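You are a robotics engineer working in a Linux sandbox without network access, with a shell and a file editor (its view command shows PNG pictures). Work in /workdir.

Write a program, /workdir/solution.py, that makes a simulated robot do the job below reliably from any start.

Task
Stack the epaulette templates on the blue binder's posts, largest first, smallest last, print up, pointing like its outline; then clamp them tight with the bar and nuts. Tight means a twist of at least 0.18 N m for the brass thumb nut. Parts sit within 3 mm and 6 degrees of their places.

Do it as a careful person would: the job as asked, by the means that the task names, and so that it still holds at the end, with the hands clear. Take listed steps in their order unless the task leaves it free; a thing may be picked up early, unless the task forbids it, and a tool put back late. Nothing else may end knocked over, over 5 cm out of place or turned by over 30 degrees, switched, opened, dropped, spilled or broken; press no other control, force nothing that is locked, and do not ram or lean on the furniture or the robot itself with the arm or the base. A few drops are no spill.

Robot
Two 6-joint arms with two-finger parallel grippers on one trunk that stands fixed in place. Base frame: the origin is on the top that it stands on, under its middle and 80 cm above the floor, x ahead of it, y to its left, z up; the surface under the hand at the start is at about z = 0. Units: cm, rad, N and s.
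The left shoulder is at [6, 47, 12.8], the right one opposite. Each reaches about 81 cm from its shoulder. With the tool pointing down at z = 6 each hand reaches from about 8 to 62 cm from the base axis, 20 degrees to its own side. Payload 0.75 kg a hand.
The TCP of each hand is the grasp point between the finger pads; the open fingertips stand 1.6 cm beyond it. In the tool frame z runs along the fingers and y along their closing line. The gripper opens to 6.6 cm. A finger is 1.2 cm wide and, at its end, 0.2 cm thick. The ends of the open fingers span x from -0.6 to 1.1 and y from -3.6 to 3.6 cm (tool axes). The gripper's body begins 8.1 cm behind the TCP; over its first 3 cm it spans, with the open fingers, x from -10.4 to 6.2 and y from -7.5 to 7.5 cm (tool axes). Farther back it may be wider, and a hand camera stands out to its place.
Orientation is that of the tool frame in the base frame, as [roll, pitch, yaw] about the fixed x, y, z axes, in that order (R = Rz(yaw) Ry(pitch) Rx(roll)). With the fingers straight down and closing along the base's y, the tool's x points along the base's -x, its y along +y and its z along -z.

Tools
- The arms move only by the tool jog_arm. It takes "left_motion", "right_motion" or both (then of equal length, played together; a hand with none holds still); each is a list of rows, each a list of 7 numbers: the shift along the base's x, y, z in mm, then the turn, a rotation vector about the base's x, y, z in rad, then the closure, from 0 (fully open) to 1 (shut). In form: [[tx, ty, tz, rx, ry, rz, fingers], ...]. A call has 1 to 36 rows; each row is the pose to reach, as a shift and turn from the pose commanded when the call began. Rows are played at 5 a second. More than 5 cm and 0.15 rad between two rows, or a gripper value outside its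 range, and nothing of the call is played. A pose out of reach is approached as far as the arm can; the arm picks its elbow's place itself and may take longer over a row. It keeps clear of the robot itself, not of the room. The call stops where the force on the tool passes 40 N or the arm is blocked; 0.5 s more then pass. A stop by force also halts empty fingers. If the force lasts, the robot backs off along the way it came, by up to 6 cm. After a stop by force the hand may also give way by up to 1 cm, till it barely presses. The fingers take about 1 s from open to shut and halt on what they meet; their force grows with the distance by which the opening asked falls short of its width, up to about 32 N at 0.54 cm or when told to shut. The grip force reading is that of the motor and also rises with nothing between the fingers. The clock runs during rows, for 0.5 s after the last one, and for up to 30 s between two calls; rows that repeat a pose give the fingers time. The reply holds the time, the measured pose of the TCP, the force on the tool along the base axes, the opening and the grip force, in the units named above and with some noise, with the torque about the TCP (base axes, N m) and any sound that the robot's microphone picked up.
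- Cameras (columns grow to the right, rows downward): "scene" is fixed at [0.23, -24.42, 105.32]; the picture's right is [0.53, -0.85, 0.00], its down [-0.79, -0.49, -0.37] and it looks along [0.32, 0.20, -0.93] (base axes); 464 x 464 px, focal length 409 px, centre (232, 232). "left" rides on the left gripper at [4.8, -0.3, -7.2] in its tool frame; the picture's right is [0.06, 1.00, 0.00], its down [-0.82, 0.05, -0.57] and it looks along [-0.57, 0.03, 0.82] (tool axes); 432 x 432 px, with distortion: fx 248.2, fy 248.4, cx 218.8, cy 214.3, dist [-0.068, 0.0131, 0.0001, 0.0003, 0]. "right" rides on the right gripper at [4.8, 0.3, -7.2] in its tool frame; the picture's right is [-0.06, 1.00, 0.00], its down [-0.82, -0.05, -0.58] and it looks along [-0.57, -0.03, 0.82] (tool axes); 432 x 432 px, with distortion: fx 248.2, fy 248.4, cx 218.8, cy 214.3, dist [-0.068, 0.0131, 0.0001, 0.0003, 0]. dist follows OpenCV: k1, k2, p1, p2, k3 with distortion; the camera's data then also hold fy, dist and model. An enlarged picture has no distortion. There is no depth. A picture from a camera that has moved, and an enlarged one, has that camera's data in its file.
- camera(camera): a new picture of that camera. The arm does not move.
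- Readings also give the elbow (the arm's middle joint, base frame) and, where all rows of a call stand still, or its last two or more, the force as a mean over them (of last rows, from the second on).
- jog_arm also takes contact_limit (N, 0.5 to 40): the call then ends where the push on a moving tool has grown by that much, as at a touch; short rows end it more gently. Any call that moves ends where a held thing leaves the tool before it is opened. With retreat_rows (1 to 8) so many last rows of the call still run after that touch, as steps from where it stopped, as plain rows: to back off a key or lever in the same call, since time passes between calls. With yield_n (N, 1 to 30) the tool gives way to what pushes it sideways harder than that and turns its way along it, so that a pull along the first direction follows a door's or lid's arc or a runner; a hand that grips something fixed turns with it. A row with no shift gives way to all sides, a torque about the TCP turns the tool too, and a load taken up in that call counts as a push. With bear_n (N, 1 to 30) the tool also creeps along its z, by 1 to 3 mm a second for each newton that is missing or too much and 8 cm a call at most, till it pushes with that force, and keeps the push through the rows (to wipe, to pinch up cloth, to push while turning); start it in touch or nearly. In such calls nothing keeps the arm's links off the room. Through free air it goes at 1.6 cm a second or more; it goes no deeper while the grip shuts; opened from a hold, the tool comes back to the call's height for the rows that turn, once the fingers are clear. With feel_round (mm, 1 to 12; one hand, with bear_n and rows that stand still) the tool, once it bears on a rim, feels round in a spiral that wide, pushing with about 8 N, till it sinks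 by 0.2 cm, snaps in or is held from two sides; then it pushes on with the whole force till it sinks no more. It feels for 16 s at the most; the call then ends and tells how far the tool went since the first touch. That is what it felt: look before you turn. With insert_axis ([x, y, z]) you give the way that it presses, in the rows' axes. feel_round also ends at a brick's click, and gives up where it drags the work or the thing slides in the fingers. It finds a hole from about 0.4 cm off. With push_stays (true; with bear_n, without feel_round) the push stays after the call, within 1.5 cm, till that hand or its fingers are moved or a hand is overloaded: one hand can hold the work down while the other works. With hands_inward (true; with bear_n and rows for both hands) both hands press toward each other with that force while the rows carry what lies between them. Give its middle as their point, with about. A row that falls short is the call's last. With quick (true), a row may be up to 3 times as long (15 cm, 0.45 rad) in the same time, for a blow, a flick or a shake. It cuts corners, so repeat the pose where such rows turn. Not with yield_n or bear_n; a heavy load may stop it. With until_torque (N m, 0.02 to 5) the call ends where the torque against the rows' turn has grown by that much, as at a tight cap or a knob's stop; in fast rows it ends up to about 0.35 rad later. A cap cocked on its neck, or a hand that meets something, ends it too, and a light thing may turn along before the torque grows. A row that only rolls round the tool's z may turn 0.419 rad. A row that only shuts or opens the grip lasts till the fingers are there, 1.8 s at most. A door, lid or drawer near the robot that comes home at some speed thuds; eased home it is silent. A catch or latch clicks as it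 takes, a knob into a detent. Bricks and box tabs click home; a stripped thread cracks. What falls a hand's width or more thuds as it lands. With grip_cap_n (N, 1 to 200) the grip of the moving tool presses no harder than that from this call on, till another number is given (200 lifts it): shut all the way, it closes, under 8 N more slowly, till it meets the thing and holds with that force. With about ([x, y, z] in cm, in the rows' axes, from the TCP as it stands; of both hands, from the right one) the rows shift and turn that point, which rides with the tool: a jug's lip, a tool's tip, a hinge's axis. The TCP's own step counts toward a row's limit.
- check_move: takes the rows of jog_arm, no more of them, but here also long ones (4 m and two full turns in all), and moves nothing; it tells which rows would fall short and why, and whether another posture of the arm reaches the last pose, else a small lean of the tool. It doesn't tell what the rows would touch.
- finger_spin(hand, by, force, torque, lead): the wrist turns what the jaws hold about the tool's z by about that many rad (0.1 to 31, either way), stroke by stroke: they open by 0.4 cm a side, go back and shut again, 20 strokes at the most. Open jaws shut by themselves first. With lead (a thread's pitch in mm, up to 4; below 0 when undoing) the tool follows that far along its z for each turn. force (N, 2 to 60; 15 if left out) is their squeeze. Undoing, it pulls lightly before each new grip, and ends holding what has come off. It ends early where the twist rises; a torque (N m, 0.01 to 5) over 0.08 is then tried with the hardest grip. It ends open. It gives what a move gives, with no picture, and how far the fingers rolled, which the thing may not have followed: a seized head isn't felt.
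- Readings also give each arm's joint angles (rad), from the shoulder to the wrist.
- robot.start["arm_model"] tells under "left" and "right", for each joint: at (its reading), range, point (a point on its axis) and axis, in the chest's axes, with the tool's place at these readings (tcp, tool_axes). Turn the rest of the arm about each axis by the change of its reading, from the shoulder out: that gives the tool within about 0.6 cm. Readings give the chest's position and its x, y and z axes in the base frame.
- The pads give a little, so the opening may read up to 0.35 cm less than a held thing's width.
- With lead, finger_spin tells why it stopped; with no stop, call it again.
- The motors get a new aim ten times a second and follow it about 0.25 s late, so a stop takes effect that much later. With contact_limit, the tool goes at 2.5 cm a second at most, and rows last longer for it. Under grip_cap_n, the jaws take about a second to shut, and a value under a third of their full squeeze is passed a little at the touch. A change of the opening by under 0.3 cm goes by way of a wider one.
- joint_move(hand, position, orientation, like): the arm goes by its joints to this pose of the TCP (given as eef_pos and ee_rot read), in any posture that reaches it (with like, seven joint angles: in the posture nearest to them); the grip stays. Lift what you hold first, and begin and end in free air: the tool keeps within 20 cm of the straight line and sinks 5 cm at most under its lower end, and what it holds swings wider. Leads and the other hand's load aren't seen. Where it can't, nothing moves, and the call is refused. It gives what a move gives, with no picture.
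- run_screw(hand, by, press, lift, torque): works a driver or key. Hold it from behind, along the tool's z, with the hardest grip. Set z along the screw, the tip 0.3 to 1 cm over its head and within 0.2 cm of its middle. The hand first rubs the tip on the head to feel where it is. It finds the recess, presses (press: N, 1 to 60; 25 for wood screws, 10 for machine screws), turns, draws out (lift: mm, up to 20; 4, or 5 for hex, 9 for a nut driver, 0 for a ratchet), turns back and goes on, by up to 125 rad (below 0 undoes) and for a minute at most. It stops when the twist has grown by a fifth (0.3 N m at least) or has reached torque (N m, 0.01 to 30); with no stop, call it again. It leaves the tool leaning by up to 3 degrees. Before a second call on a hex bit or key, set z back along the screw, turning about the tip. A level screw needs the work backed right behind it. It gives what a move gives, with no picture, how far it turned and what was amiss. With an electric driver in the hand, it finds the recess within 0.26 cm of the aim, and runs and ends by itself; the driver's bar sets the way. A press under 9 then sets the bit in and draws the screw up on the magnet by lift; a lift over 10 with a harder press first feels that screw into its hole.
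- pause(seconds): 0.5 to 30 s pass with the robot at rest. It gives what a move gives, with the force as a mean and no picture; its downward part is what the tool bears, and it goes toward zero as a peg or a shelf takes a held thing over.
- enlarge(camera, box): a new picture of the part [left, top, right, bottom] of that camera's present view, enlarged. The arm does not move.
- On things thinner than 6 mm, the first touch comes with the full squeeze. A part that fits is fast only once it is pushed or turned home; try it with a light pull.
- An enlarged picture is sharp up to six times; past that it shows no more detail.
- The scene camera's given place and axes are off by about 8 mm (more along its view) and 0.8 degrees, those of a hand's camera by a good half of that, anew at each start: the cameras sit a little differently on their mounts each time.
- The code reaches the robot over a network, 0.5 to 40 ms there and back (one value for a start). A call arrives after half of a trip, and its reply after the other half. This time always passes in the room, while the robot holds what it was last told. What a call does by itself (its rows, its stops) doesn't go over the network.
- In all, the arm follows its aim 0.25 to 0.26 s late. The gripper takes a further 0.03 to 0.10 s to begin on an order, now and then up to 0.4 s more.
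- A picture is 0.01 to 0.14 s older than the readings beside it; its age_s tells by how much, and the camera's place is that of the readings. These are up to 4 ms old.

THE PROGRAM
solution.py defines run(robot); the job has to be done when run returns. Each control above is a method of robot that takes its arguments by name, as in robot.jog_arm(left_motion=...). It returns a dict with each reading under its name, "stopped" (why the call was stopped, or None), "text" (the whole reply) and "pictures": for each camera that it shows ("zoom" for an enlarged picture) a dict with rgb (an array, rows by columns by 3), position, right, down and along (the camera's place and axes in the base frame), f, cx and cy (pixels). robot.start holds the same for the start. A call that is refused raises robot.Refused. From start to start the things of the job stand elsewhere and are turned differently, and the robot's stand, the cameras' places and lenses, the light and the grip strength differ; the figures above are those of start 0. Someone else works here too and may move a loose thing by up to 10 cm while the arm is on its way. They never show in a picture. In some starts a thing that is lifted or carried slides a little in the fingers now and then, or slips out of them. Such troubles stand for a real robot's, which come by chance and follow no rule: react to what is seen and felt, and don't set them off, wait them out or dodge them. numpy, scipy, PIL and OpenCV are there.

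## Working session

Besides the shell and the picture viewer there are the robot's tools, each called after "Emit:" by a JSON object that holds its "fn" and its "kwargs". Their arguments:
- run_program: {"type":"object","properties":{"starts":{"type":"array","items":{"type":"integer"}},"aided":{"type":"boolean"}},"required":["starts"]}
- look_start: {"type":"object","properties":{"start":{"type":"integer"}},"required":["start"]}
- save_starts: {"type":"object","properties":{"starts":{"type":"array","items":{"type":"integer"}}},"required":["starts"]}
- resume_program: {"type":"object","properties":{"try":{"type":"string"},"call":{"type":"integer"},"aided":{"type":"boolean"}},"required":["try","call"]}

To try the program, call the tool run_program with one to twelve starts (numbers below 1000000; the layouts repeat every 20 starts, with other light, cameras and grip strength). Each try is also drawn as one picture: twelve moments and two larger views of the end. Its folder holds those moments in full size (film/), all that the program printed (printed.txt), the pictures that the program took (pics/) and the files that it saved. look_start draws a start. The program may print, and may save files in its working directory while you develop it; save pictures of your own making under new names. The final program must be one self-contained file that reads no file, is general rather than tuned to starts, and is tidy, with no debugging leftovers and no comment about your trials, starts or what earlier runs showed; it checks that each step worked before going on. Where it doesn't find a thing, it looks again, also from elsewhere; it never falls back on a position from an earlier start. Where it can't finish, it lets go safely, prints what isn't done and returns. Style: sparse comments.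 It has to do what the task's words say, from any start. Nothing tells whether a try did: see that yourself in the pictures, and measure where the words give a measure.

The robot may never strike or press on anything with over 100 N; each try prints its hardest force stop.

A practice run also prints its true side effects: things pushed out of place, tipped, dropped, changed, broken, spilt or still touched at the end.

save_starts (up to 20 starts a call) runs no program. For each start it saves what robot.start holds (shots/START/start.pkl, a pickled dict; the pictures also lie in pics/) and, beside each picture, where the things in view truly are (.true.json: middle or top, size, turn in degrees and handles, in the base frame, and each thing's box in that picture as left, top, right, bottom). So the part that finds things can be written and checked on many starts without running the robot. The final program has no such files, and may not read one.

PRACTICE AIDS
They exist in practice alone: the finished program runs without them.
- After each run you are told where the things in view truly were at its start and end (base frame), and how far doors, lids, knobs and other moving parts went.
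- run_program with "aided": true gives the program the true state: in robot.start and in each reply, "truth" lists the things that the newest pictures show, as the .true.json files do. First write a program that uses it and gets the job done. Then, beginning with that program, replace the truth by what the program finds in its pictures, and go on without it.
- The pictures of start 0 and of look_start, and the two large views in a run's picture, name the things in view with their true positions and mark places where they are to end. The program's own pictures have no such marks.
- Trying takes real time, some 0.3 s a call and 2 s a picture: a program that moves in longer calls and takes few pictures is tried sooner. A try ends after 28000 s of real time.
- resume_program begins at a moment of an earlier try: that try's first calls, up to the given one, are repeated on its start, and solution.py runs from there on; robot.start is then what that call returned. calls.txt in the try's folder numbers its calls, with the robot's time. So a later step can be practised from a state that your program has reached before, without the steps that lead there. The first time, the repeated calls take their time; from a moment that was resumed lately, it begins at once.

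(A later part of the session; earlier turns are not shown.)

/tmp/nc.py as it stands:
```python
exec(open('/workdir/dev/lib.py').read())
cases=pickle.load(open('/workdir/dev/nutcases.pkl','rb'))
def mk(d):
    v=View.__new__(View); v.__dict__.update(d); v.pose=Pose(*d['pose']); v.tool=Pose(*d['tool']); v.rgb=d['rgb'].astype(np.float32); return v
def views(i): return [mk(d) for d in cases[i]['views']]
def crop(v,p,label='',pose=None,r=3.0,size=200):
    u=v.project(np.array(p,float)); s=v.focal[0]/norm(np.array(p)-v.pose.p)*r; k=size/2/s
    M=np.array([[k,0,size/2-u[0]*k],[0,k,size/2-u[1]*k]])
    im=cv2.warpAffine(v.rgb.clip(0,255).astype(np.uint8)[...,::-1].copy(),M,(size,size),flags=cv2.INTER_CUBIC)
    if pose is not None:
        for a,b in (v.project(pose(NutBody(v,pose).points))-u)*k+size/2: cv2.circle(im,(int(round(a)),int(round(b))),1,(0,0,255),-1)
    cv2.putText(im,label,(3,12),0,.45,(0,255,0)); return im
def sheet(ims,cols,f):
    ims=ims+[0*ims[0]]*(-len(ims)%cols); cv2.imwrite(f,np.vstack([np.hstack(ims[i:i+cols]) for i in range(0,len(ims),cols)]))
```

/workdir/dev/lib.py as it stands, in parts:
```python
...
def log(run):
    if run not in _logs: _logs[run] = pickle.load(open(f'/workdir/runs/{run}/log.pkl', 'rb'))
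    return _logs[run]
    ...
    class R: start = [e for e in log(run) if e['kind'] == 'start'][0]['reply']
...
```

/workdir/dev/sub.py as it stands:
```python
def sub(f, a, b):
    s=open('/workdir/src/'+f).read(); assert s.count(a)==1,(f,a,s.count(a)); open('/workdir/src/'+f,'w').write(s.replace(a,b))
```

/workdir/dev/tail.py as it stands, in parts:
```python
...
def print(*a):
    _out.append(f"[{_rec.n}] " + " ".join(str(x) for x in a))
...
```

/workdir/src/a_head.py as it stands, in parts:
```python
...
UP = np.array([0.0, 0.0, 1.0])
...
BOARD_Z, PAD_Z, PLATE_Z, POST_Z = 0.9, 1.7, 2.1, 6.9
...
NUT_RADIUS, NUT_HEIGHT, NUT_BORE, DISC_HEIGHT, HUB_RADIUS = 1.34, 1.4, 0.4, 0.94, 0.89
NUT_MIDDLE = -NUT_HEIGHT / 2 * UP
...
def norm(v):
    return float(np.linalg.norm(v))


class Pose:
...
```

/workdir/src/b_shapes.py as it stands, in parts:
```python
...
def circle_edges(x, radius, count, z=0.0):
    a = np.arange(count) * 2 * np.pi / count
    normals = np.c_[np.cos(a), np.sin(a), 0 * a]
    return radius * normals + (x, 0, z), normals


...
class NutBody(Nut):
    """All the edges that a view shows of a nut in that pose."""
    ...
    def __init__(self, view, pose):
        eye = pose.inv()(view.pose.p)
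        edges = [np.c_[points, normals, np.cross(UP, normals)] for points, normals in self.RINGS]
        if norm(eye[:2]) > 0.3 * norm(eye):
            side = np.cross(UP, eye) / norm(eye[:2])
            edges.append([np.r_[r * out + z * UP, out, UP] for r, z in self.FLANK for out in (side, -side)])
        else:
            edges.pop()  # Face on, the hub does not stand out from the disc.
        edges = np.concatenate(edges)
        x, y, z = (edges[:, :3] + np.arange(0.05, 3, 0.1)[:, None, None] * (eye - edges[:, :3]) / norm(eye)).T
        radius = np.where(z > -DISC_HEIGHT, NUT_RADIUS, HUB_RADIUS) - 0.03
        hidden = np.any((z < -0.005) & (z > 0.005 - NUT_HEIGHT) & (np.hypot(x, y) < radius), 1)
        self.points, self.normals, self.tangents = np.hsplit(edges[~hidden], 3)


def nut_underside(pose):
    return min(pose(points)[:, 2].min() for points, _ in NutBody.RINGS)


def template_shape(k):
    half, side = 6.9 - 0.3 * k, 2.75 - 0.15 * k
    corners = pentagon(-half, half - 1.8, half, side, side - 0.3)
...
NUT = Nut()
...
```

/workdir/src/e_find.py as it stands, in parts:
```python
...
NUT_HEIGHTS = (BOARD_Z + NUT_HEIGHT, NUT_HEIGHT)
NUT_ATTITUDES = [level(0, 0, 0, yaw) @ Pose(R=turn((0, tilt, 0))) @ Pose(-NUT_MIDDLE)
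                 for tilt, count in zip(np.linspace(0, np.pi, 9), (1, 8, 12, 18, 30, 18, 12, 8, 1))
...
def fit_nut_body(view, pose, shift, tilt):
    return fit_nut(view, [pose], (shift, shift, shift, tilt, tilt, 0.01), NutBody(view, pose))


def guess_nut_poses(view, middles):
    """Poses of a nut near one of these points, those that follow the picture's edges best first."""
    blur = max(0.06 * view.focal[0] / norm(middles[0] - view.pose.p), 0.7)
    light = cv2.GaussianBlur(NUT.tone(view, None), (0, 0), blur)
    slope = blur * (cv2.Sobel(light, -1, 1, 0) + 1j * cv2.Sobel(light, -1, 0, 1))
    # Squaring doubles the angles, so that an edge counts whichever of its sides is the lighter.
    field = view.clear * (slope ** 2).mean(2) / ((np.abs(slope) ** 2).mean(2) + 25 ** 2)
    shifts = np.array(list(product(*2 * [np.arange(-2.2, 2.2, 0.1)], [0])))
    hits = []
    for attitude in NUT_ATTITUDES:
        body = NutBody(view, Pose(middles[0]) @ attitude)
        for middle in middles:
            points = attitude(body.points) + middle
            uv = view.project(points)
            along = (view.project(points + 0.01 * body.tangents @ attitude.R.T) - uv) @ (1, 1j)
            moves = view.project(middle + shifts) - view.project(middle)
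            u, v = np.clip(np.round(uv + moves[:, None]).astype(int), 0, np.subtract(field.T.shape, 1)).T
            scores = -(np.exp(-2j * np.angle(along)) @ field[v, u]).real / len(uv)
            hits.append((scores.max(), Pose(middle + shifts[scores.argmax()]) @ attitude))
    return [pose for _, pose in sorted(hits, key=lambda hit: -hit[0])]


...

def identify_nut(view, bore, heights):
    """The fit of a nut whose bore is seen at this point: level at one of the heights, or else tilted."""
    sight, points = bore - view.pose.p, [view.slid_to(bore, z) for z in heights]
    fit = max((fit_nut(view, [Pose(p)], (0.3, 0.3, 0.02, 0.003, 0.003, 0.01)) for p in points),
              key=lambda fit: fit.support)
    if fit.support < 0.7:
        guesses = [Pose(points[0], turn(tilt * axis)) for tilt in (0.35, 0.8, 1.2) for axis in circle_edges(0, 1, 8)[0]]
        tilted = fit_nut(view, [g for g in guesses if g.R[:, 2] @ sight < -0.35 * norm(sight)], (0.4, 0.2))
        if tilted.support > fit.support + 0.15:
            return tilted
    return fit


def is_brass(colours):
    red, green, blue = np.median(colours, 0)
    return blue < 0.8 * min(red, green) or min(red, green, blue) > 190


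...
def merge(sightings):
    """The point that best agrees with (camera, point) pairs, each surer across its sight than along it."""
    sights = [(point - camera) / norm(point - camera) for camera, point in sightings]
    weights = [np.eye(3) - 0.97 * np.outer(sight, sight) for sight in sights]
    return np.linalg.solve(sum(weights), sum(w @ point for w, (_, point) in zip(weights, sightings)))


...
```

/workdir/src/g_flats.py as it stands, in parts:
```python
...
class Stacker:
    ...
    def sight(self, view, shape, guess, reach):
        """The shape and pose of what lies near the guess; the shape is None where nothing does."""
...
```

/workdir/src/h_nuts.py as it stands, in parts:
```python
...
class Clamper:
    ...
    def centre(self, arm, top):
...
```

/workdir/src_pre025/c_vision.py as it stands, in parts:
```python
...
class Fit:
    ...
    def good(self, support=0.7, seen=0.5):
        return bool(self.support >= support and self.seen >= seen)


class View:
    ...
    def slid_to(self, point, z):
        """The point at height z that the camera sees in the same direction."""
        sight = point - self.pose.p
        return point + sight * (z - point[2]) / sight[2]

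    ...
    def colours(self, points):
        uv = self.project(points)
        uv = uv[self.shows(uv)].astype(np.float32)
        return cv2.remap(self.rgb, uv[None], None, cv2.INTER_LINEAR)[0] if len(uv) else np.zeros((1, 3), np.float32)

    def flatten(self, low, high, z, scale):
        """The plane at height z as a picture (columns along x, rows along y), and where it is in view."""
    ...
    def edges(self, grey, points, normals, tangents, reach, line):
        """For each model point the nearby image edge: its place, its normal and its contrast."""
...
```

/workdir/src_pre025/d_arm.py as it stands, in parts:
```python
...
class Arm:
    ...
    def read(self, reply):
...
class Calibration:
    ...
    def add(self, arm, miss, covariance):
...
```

```bash
cd /workdir && cat > /tmp/ed4.py <<'EOF'
exec(open('/workdir/dev/sub.py').read())
s=open('/workdir/src/e_find.py').read()
a=s.index('def guess_nut_poses'); b=s.index('def identify_nut')
s=s[:a]+'''def grain(rgb, blur, pool, floor):
    """The way that edges run in a picture, as vectors at twice their angle, so that either side may be the lighter."""
    light = cv2.GaussianBlur(70 * np.log(rgb + 25), (0, 0), blur)
    squares = (cv2.Sobel(light, -1, 0, 1) - 1j * cv2.Sobel(light, -1, 1, 0)) ** 2
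    sums = cv2.GaussianBlur(np.dstack([part(squares).mean(2) for part in (np.real, np.imag, np.abs)]), (0, 0), pool)
    return sums[..., :2] / (sums[..., 2:] + floor ** 2)


def guess_nut_poses(views, centre, ground, reach=2.0, scale=12):
    """Scored poses of a nut that rests at the height ground, near the centre. On its rim it must show its knurl."""
    size, z = 3 * scale, ground + 1
    low, fields = centre[:2] - reach - 3, []
    for view in views:
        rgb, clear = view.flatten(low, centre[:2] + reach + 3, z, scale)
        fields.append([grain(rgb, *filters) * clear[..., None] for filters in ((0.8, 0.3, 25), (0.4, 1.5, 40))])
    for attitude in NUT_ATTITUDES:
        pose = Pose((*centre[:2], ground - nut_underside(attitude))) @ attitude
        scores = [0, 0]
        for view, layers in zip(views, fields):
            for k, (points, tangents, weights) in enumerate(NutBody(view, pose).lines()):
                xy, ahead = (view.slid_to(pose(points + d * tangents), z)[:, :2] - centre[:2] for d in (0, 0.01))
                angles = 2 * np.angle((ahead - xy) @ (1, 1j))
                col, row = np.clip(np.round(xy * scale + size).astype(int), 0, 2 * size).T
                kernel = np.zeros((2 * size + 1, 2 * size + 1, 2), np.float32)
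                np.add.at(kernel, (row, col), np.c_[weights * np.cos(angles), weights * np.sin(angles)])
                scores[k] += cv2.matchTemplate(layers[k], kernel, cv2.TM_CCORR) / len(views)
        outline, knurl = scores
        _, top, _, spot = cv2.minMaxLoc((outline + 0.5 * knurl) * (knurl > 0.2 if abs(pose.R[2, 2]) < 0.5 else 1))
        yield top, Pose((*(np.array(spot) / scale - reach), 0)) @ pose


def fit_nut_jointly(views, guess):
    """Its support is nil unless each of the views shows a nut there."""
    poses = [fit_nut_body(view, guess, 0.3, 0.15).pose for view in views]
    sightings = [(view.pose.p, pose(NUT_MIDDLE)) for view, pose in zip(views, poses)]
    pose = Pose(merge(sightings), Rotation.from_matrix([pose.R for pose in poses]).mean().as_matrix()) @ Pose(-NUT_MIDDLE)
    fits = [fit_nut_body(view, pose, 0.03, 0.02) for view in views]
    brass = any(is_brass(view.colours(pose(0.7 * NUT.face - 0.4 * UP))) for view in views)
    shown = brass and all(fit.good(0.45, 0.6) for fit in fits)
    return Fit(pose, None, shown * np.mean([fit.support for fit in fits]), 1.0)


def fit_any_nut(views, point, seen_in):
    """The best fit of a nut, however it lies, near the sight on which one view showed that point."""
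    hits = [hit for z in NUT_GROUNDS for hit in guess_nut_poses(views, seen_in.slid_to(point, z + 1), z)]
    best, tried = Fit(Pose(point), None, 0.0, 0.0), Counter()
    for score, pose in sorted(hits, key=lambda hit: -hit[0])[:30]:
        tried[round(pose.tilt, 1)] += 1
        if score > 0.25 and tried[round(pose.tilt, 1)] <= 3:
            fit = fit_nut_jointly(views, pose)
            print("     any", f"{score:.2f}", round(np.degrees(pose.tilt)), pose(NUT_MIDDLE), f"{fit.support:.2f}", round(np.degrees(fit.pose.tilt)), fit.pose(NUT_MIDDLE)) if VERBOSE else 0  #DBG
            best = fit if fit.support > best.support + 0.03 else best
    return best


'''+s[b:]
open('/workdir/src/e_find.py','w').write(s)
sub('e_find.py','''NUT_ATTITUDES = ''','''NUT_GROUNDS = (0.0, BOARD_Z, PLATE_Z, 3.3, 4.5)
NUT_ATTITUDES = ''')
sub('c_vision.py','return point + sight * (z - point[2]) / sight[2]','return point + sight * (z - point[..., 2:]) / sight[..., 2:]')
sub('b_shapes.py','''        self.points, self.normals, self.tangents = np.hsplit(edges[~hidden], 3)
''','''        self.points, self.normals, self.tangents = np.hsplit(edges[~hidden], 3)
        self.facing = self.KNURL[:, :2] @ eye[:2] > 0.4 * NUT_RADIUS * norm(eye)

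    def lines(self):
        """Points, tangents and weights for the outline, and for the knurl, which counts against it beyond the disc."""
        knurl = self.KNURL[self.facing]
        weights = np.where((knurl[:, 2] < 0) & (knurl[:, 2] > -DISC_HEIGHT), 1, -1) / 45
        return (self.points, self.tangents, 1 / len(self.points)), (knurl, UP, weights)
''')
sub('b_shapes.py','''    FLANK = ''','''    KNURL = np.concatenate([circle_edges(0, NUT_RADIUS, 40, z)[0] for z in (0.4, -0.25, -0.47, -0.7, -1.75)])
    FLANK = ''')
EOF
python3 /tmp/ed4.py
cat > /tmp/ev.py <<'EOF'
exec(open('/tmp/nc.py').read())
VERBOSE='v' in sys.argv
if sys.argv[1]=='all': idx=[i for i,c in enumerate(cases) if c['kind']=='two'][int(sys.argv[2])::2]
else: idx=[int(a) for a in sys.argv[1:] if a!='v']
for i in idx:
    c=cases[i]; V=views(i); eye=copy(V[0]); eye.pose=Pose(c['eye']); t=time.time(); f=fit_any_nut(V,c['point'],eye); T=np.array(c['true']['centre']) if c['true'] else c['point']
    print(i,c['run'][9:],c['true'] and c['true']['tilt'],f"old {c['sup']} new {f.support:.2f} {np.degrees(f.pose.tilt):.0f}",(f.pose(NUT_MIDDLE)-T).round(1),f'{time.time()-t:.0f}s',flush=True)
EOF
export OMP_NUM_THREADS=1; (python3 /tmp/ev.py 2 18 37 54 60 71 85 105 144 195 12 > /tmp/o1 2>&1 &  python3 /tmp/ev.py 203 263 0 30 162 167 21 24 28 5 7 14 45 172 > /tmp/o2 2>&1; wait); cat /tmp/o1 /tmp/o2
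```

```text
2 80 90 old 0.0 new 0.75 92 [-0.   0.3 -0.9] 4s
18 81 90 old 0.54 new 0.65 91 [-0.1  0.8 -0.2] 4s
37 84 90 old 0.0 new 0.84 89 [-0.2  0.1 -0.3] 4s
54 85 90 old 0.0 new 0.73 90 [ 0.6  0.1 -0. ] 4s
60 85 90 old 0.0 new 0.85 90 [ 0.6  0.2 -0. ] 4s
71 87 90 old 0.56 new 0.62 89 [ 0.1  0.2 -0.1] 4s
85 89 90 old 0.0 new 0.66 92 [ 0.4  0.3 -0.1] 4s
105 89 90 old 0.0 new 0.79 88 [ 0.3  0.4 -0.2] 4s
144 96 90 old 0.53 new 0.75 89 [ 0.9  0.  -0.2] 4s
195 98 90 old 0.0 new 0.68 91 [-0.1  0.1 -0.1] 4s
12 81 0 old 0.69 new 0.91 4 [ 0.2  0.2 -0.2] 4s
203 98 90 old 0.61 new 0.63 90 [-0.  0.  0.] 4s
263 99 90 old 0.55 new 0.80 88 [-0.3  0.3 -0.1] 4s
0 80 90 old 0.77 new 0.77 92 [-0.1  0.1 -0.2] 4s
30 84 90 old 0.78 new 0.76 89 [-0.2  0.1 -0.2] 4s
162 98 44 old 0.9 new 0.89 43 [-0.2  0.1 -0. ] 4s
167 98 44 old 0.93 new 0.91 46 [-0.1 -0.3  0.1] 4s
21 81 None old 0.56 new 0.00 0 [ 0.   0.  -0.7] 4s
24 81 None old 0.58 new 0.00 0 [ 0.   0.  -0.7] 4s
28 81 None old 0.0 new 0.00 0 [ 0.   0.  -0.7] 4s
5 80 None old 0.0 new 0.00 0 [ 0.   0.  -0.7] 3s
7 80 None old 0.0 new 0.00 0 [ 0.   0.  -0.7] 3s
14 81 88 old 1.0 new 0.00 0 [-0.5 -0.1 -1.2] 4s
45 85 180 old 0.93 new 0.93 179 [0.6 0.1 0.1] 4s
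172 98 14 old 0.92 new 0.90 30 [-0.3 -0.3  0. ] 4s
```

```bash
cd /workdir && wc -l src/*.py && cat src/h_nuts.py
```

```text
   96 src/a_head.py
  150 src/b_shapes.py
  200 src/c_vision.py
  332 src/d_arm.py
  236 src/e_find.py
  280 src/f_job.py
  266 src/g_flats.py
  366 src/h_nuts.py
 1926 total
# ---------------------------------------------------------------- nuts

NUT_OPENING = NUT.width + 1.5
STROKE = 2.7
SEAT_TWIST, TIGHT_TWIST, SURE_TWIST, AIMED_TWIST = 0.11, 0.18, 0.235, 0.29
SPINS = np.linspace(-2.75, 2.75, 23)
NUT_LEANS = (0.0, 0.15, 0.3, 0.42, 0.55, -0.15, -0.28, -0.4, -0.55, -0.75)
POST_LEANS, LAYING_LEANS = (-0.41, 0.56), (-0.85, 0.66)
FINGER_PATHS = np.array([(x, side * y, 0) for x in (-0.5, 0, 0.5) for side in (-1, 1) for y in np.arange(1.6, 2.9, 0.2)])


def at_rest(nut):
    """The nut's pose with noise in its tilt dropped where it lies flat, on either side."""
    if abs(nut.R[2, 2]) < 0.96:
        return nut
    return Pose(nut(NUT_MIDDLE), DOWN if nut.tilt > 2 else None) @ Pose(-NUT_MIDDLE)


def nut_grasp(nut, axes):
    """Tool pose with the pads on the nut's disc and the tips just clear of what it lies on."""
    x, y, z = nut((0, 0, -DISC_HEIGHT / 2))
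    tips = nut_underside(nut) + (0.15 if nut.tilt > 2 else 0.35)
    z = max(z - 0.13, tips - 0.45 * axes[2, 2] + TIP_HALF * abs(axes[2, 0]))
    return Pose((x, y, z) - axes @ (0.28, 0, TIP_Z - 0.45), axes)


def righting_lean(hold):
    """The lean of the tool at which the nut that it holds is upright."""
    return float(np.arctan2(hold.R[0, 2], -hold.R[2, 2]))


class Clamper:
    """Puts the nuts on the posts and screws them down."""

    def __init__(self, bench):
        self.bench, self.tried = bench, []

    def clears_binder(self, tool):
        """Whether the open fingers and the gripper's body stay off the posts and the stack."""
        bench = self.bench
        rings = [bench.post(side) + circle_edges(0, NUT_RADIUS, 6, 0.6)[0] for side in (-1, 1)]
        x, y, z = tool.inv()(np.concatenate([bench.stack_edges()] + rings)).T
        rise = TIP_Z - z
        in_body = (z < -6) & (x > -11.5) & (x < 8) & (np.abs(y) < 8.5)
        in_fingers = (rise > 0) & (np.abs(x - TIP_X) < 0.8 + 0.3 * rise) & (np.abs(y) < 2.6 + 0.5 * rise)
        return not np.any(in_body | in_fingers)

    def turn_at_post(self, arm, post, hold):
        """The pose for the held nut just touching the post that needs the least roll, or None."""
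        looking = (hold.inv() @ Pose(R=DOWN)).yaw
        for spin in sorted(SPINS, key=lambda spin: abs(spin - arm.spin)):
            yaw = Pose(R=arm.facing(post, spin) @ DOWN).yaw - looking
            nut = level(*(post + NUT_HEIGHT * UP), yaw)
            if arm.reaches(*[nut.raised(dz) @ hold.inv() for dz in (-1, 2.5)]):
                return nut
        return None

    def laying_pose(self, arm, hold):
        """The tool pose that lays the held nut beside the binder, righted as far as the hand can lean, or None."""
        bench = self.bench
        places = [place for place in bench.on_posts(BOARD_Z)(list(product((11.5, -11.5), (0, -5), [0])))
                  if all(norm((spot.pose.p - place)[:2]) > 4.5 for spot in bench.spots)]
        for place, spin in product(sorted(places, key=lambda place: norm(place - arm.pivots[1])),
                                   sorted(SPINS, key=lambda spin: abs(spin - arm.spin))):
            tool = Pose(R=arm.facing(place, spin, np.clip(righting_lean(hold), *LAYING_LEANS)))
            nut = tool @ hold
            low = min(nut_underside(nut), *tool(TIP_CORNERS)[:, 2])
            tool = Pose(place - (*nut(NUT_MIDDLE)[:2], low - 0.1), tool.R)
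            if (self.clears_binder(tool) and arm.reaches(tool, tool.raised(3), tool.raised(9))
                    and bench.can_come_down(arm, tool)):
                return tool
        return None

    def grasps(self, view, nut):
        """The (arm, tool pose) pairs across the nut's disc, the most upright with bare ground under the fingers first."""
        bench, options = self.bench, []
        axis, ground = nut.R[:, 2], (*nut(NUT_MIDDLE)[:2], nut_underside(nut))
        for heading in np.arctan2(axis[1], axis[0]) + ALL_ROUND[::3]:
            clutter = roughness(view, level(*ground, heading)(FINGER_PATHS)).mean()
            for arm, lean in product(bench.arms, NUT_LEANS):
                tool = nut_grasp(nut, pointing_down(heading, lean))
                skew, righting = abs(tool.R[:, 1] @ axis), righting_lean(tool.inv() @ nut)
                left_over = abs(righting - np.clip(righting, *LAYING_LEANS))
                if skew < 0.1 and left_over < max(nut.tilt - 0.5, 0.3) and arm.span(tool.raised(2.2)) < MAX_SPAN:
                    cost = abs(lean) + 0.3 * abs(righting) + 0.2 * (righting < 0) + 3 * max(left_over, 0.3)
                    cost += 3 * skew + 6 * clutter + 0.02 * norm(tool.minus(arm.tool)[3:]) + 0.15 * (arm is not bench.busy)
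                    cost += 0.5 * sum(norm(tool.minus(old) * (1, 1, 1, 6, 6, 6)) < 2 for old in self.tried)
                    options.append((cost, arm, tool))
        return [(arm, tool) for _, arm, tool in sorted(options, key=lambda option: option[0])]

    def plan(self, view, nut, post):
        """The arm, its axes for the grasp, and whether that reaches the post or only a place to lay the nut down."""
        grasps = self.grasps(view, nut)
        for direct in (True, False):
            in_vain = set()
            for arm, tool in grasps:
                hold = tool.inv() @ nut
                lean = round(righting_lean(hold), 2)
                if (arm, lean) in in_vain or (direct and not POST_LEANS[0] < lean < POST_LEANS[1]):
                    continue
                if self.clears_binder(tool) and arm.reaches(tool, tool.raised(2.2)):
                    if (self.turn_at_post(arm, post, hold) if direct else self.laying_pose(arm, hold)) is None:
                        in_vain.add((arm, lean))
                    elif self.bench.can_come_down(arm, tool):
                        print("  plan", arm.side, round(righting_lean(tool.inv()), 2), lean, direct)  #DBG
                        return arm, tool.R, direct
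        raise Trouble("the nut is out of reach")

    def locate(self):
        """Finds a loose nut with a hand's camera. How a fallen one lies takes a second view."""
        bench = self.bench
        for spot in bench.candidates(NUT):
            arm = bench.overlook(spot.pose.p, max(POST_Z + 4 - spot.pose.p[2], 4))
            view = arm.look()
            heights = (spot.pose.p[2],) if spot.sure and spot.pose.p[2] > 3 else NUT_HEIGHTS
            fits = [fit for _, fit in spot_nuts(view, spot.pose.p, 11, heights)
                    if all(norm((fit.pose.p - bench.post(side))[:2]) > 2 for side in bench.capped)]
            for fit in fits:  #DBG
                print(f"  nut {fit.support:.2f} {fit.seen:.2f}", fit.pose.p, round(np.degrees(fit.pose.tilt)))  #DBG
            fit = min(fits, key=lambda fit: norm(fit.pose.p - spot.pose.p), default=None)
            if fit is None or fit.pose.tilt > 0.28:
                arm.expect_no(arm.roll(-np.copysign(2.2, arm.spin), rest=3))
                point, seen_in = (fit.pose.p, view) if fit else (spot.pose.p, bench.scene.whole)
                fit = fit_any_nut([view, arm.look()], point, seen_in)
                print(f"  two views {fit.support:.2f}", point, fit.pose(NUT_MIDDLE), round(np.degrees(fit.pose.tilt)))  #DBG
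                if not fit.good(0.6):
                    continue
            bench.spots = [spot for spot in bench.spots if norm(spot.pose.p - fit.pose.p) > 2]
            return view, at_rest(fit.pose)

    def sight_near(self, far, near, nut):
        """The nut's pose from close by. Its face alone will do where it is plainly upright."""
        if not nut.tilt:
            guesses = [nut.nudged(np.r_[3 * shift, 0, 0, 0, 0]) for shift in SEEKING]
            guesses += [Pose(far.slid_to(nut.p, z)) for z in NUT_HEIGHTS]
            fit = fit_nut(near, guesses, (0.3, 0.3, 0.023, 0.003, 0.003, 0.01))
            print(f"  near {fit.support:.2f} {fit.seen:.2f}", mm(fit.pose.minus(nut)))  #DBG
            if fit.good(0.75) and is_brass(near.colours(fit.pose(NUT.face))):
                return Pose(fit.pose.p)
        fit = fit_any_nut([far, near], nut(NUT_MIDDLE), far)
        print(f"  far and near {fit.support:.2f}", fit.pose(NUT_MIDDLE) - nut(NUT_MIDDLE), fit.pose.R[:, 2], nut.R[:, 2])  #DBG
        if not fit.good(0.6):
            raise Trouble("the nut is not where it was")
        return at_rest(fit.pose)

    def pick(self, side):
        """Grasps a loose nut. Gives the arm, the nut's pose in its hand, and whether it can go to the post so."""
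        bench = self.bench
        far, nut = self.locate()
        for _ in range(3):
            arm, axes, direct = self.plan(far, nut, bench.post(side))
            bench.take_turn(arm)
            arm.aim_width(NUT_OPENING)
            self.tried.append(nut_grasp(nut, axes))
            bench.travel(arm, self.tried[-1].raised(2.2), rest=3)
            planned, nut = nut, self.sight_near(far, arm.look(), nut)
            if norm(nut.R[:, 2] - planned.R[:, 2]) < 0.2:
                bench.grasp(arm, NUT, nut_grasp(nut, axes))
                return arm, arm.tool.inv() @ nut, direct
        raise Trouble("it is not clear how the nut lies")

    def turn_over(self, arm, hold):
        """Lays the nut down upright, or on its rim if it was upside down, to be taken anew."""
        tool = self.laying_pose(arm, hold)
        if tool is None:
            raise Trouble("the hand cannot lay the nut down")
        print("  laying", (tool @ hold)(NUT_MIDDLE), round(np.degrees((tool @ hold).tilt)), round(righting_lean(tool.inv()), 2))  #DBG
        self.bench.lay_down(arm, tool)
        self.bench.note(NUT, Pose((tool @ hold)(NUT_MIDDLE)), True)

    def sight_held(self, arm, hold):
        """The nut's pose in the hand; only a clear change of its height or tilt is believed."""
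        view, guess = arm.look(), arm.tool @ hold
        fit = fit_nut(view, [guess], (0.3, 0.3, 0.03, 0.003, 0.003, 0.01))
        if not fit.good(0.7):
            guesses = [arm.tool @ hold.nudged(np.array([x, 0, z, 0, pitch, 0]))
                       for pitch, x, z in product((0, -0.3, 0.3), (0, -0.4, 0.4), (0, 0.5))]
            slid = fit_nut(view, guesses, (0.3, 0.15))
            fit = slid if slid.support > fit.support + 0.12 else fit
        print(f"  held {fit.support:.2f} {fit.seen:.2f}", mm((arm.tool.inv() @ fit.pose).minus(hold)))  #DBG
        if not fit.good(0.5):
            raise Trouble("the nut is not seen in the hand")
        return arm.tool.inv() @ fit.pose

    def place(self, arm, hold, side):
        """Slips the nut over the post, down to where the thread begins."""
        bench = self.bench
        nut = self.turn_at_post(arm, bench.post(side), hold)
        if nut is None:
            raise Trouble("the hand cannot bring the nut to the post")
        arm.go(arm.above(arm.tool, arm.tool.p[2] + 3), step=1.5)
        bench.travel(arm, nut.raised(2.4) @ hold.inv())
        for shift in SEEKING:
            arm.go(nut.raised(1.2) @ hold.inv(), step=1.0, rest=3)
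            hold = self.sight_held(arm, hold)
            touching = nut.nudged(np.r_[shift, 0, 0, 0, 0]) @ hold.inv()
            bench.lower_past(arm, touching, hold((0, 0, -NUT_HEIGHT)), 0.5, (0.0, -0.5, -1.0))
            hold = self.sight_held(arm, hold)
            miss = arm.tool(hold.p) - nut.p
            print("  nut on post", miss)  #DBG
            if miss[2] < -0.45 and norm(miss[:2]) < 0.5:
                bench.release(arm)
                arm.go(arm.tool.raised(3), step=1.0, rest=3)
                return
            arm.go(arm.tool.raised(1.5), step=0.8)
        raise Trouble("the nut does not go over the post")

    def sight_on_post(self, arm, guess):
        """The camera's place and the middle of the nut's face as seen from it, or None."""
        view = arm.look()
        fit = fit_nut(view, [Pose(guess + (*(3 * shift), 0)) for shift in SEEKING])
        print(f"    on post {fit.support:.2f} {fit.seen:.2f}", fit.pose.p - guess)  #DBG
        return (view.pose.p, fit.pose.p) if fit.good(0.58) else None

    def cap(self, side):
        """Gets a nut onto the post."""
        bench = self.bench
        for _ in range(10):
            try:
                arm, hold, direct = self.pick(side)
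                if not direct:
                    self.turn_over(arm, hold)
                    continue
                self.place(arm, hold, side)
            except Lost:
                raise
            except Trouble as trouble:
                print("TROUBLE", trouble)  #DBG
                arm = bench.busy
                bench.let_go()
                if arm is None or norm((arm.tool.p - bench.post(side))[:2]) > 3:
                    bench.spots = []
                    continue
                arm = bench.overlook(bench.post(side), 4.5)
            seen = self.sight_on_post(arm, bench.post(side) + 0.6 * UP)
            print("  capped", seen and seen[1] - bench.post(side))  #DBG
            if seen and norm((seen[1] - bench.post(side))[:2]) < 0.5 and seen[1][2] < POST_Z + 0.95:
                bench.capped.append(side)
                return
            if seen:
                bench.note(NUT, Pose(seen[1]), True)
        raise Trouble("a nut is not on its post")

    def turning_pose(self, arm, top, spin):
        """The tool upright on the nut's axis, its tips as low on the nut as keeps them clear of the bar."""
        tips = max(top[2] - 1.1, self.bench.top + 0.55)
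        return Pose((*top[:2], tips + TIP_Z), arm.facing(top, spin))

    def wind_back(self, arm, top):
        """Rolls the open hand back for a stroke. A look before and one after tell where the nut is."""
        first = self.sight_on_post(arm, top)
        if arm.roll(-STROKE - arm.spin, rest=3, until_torque=0.15):
            raise Trouble("the open fingers caught on something")
        sightings = [seen for seen in (first, self.sight_on_post(arm, top)) if seen]
        if not sightings:
            raise Trouble("the nut is not seen on its post")
        return merge(sightings)

    def centre(self, arm, top):
        goal = self.turning_pose(arm, top, arm.spin)
        point = goal.inv()(top)
        miss = arm.tool(point) - top
        if norm(miss[:2]) > 0.13 or abs(miss[2]) > 0.25:
            arm.settle(goal, 0.09, 3, point=point, weights=(1, 1, 0.5, 4, 4, 0))
            arm.relax()
        miss = arm.tool(point) - top
        print("  centre", top - self.bench.post(1 if norm(top - self.bench.post(1)) < 3 else -1), miss, round(np.degrees((arm.tool @ Pose(R=DOWN)).tilt), 1))  #DBG
        if norm(miss[:2]) > 0.35 or abs(miss[2]) > 0.45:
            raise Trouble("the hand does not come to the nut's axis")

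    def approach(self, arm, top):
        """Brings the open fingers round the nut, rolled back for a stroke."""
        arm.aim_width(NUT_OPENING)
        self.bench.travel(arm, self.turning_pose(arm, top, -STROKE + 1.3).raised(2.4))
        arm.anchor()
        arm.grip(NUT_OPENING, rest=2)
        top = self.wind_back(arm, top)
        goal = self.turning_pose(arm, top, -STROKE)
        arm.go(goal.raised(1.6), step=1.0, rest=1)
        arm.go(goal.raised(0.4), step=0.6, rest=1)
        self.centre(arm, top)
        return top

    def grip_nut(self, arm):
        arm.grip(0, grip_cap_n=200)
        if abs(arm.width - NUT.width) > 0.5:
            raise Trouble("the fingers missed the nut")

    def turn_to_seat(self, arm):
        """Turns in steps that get shorter as the twist grows. Gives the most that the nut bore."""
        idle = []
        for _ in range(4):
            arm.roll(0.03)
            idle.append(arm.twist)
        self.grip_nut(arm)
        twists, borne, spare, place = [0.0], 0.0, 14, arm.tool.p
        while arm.spin < STROKE and borne < AIMED_TWIST and spare > 0:
            free = len(twists) > 3 and twists[-1] < SEAT_TWIST and borne < TIGHT_TWIST
            arm.expect_no(arm.roll(0.22 if free else 0.04))
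            twists.append(arm.twist - np.mean(idle))
            borne = max(borne, np.mean(twists[-2:]))
            if borne < TIGHT_TWIST:
                place = arm.tool.p
            else:
                # Pads that slip round a tight nut work their way off it and drag the board along.
                spare -= 5 if borne > SURE_TWIST or norm(arm.tool.p - place) > 0.15 else 1
        print(f"  twists {borne:.2f} {np.mean(idle):.2f}", np.array(twists), arm.reply[arm.side + "_finger_force"], arm.force)  #DBG
        return borne

    def drive(self, arm, top):
        """Turns the nut stroke by stroke. Gives its place and the twist that it bore."""
        borne = 0.0
        for _ in range(12):
            if top[2] > self.bench.top + NUT_HEIGHT + 0.15:
                self.grip_nut(arm)
                arm.roll(STROKE - arm.spin, until_torque=SEAT_TWIST + 0.03)
            else:
                borne = self.turn_to_seat(arm)
            print(f"  stroke {arm.spin:.2f} twist {arm.twist:.2f}", arm.force, arm.tool.p - top, arm.adrift)  #DBG
            arm.grip(NUT_OPENING, rest=2)
            if arm.adrift or borne > TIGHT_TWIST or norm((arm.tool.p - top)[:2]) > 0.45:
                break
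            top = self.wind_back(arm, top)
            self.centre(arm, top)
        arm.go(arm.tool.raised(2.4), step=1.0)
        return top, borne

    def screw(self, side, seated=False):
        bench = self.bench
        top = bench.post(side) + (-0.2 if seated else 0.5) * UP
        arm = min(bench.arms, key=lambda arm: arm.span(self.turning_pose(arm, top, 0)) - 3 * (arm is bench.busy))
        for enough in np.linspace(SURE_TWIST, TIGHT_TWIST + 0.01, 6):
            try:
                bench.take_turn(arm)
                top, borne = self.drive(arm, self.approach(arm, top))
                if borne > enough:
                    return
            except Trouble as trouble:
                print("TROUBLE", trouble)  #DBG
                bench.let_go()
                bench.sight_binder(bench.overlook(bench.on_posts(POST_Z).p, 4.5), moved=True)
                top = np.r_[bench.post(side)[:2], top[2]]
        raise Trouble("a nut is not tight")


def run(robot):
    bench = Bench(robot)
    stacker, clamper = Stacker(bench), Clamper(bench)
    steps = [("find the binder", bench.prepare)]
    steps += [(f"stack the {shape.name}", partial(stacker.stack, shape)) for shape in TEMPLATES + [BAR]]
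    steps += [("put on the first nut", partial(clamper.cap, -1)), ("put on the second nut", partial(clamper.cap, 1)),
              ("tighten the first nut", partial(clamper.screw, -1)), ("tighten the second nut", partial(clamper.screw, 1)),
              ("check that the first nut is still tight", partial(clamper.screw, -1, True))]
    try:
        while steps:
            print("==", steps[0][0], max(arm.reply["t"] for arm in bench.arms))  #DBG
            steps[0][1]()
            steps.pop(0)
    except Trouble as trouble:
        print(f"Stopped: {trouble}. Not done: {', '.join(name for name, _ in steps)}.")
    try:
        bench.let_go()
        bench.clear_view()
    except Trouble as trouble:
        print(f"The hands could not be put aside: {trouble}.")
    bench.scene.enlarge(bench.binder.p, 9)  #DBG
```

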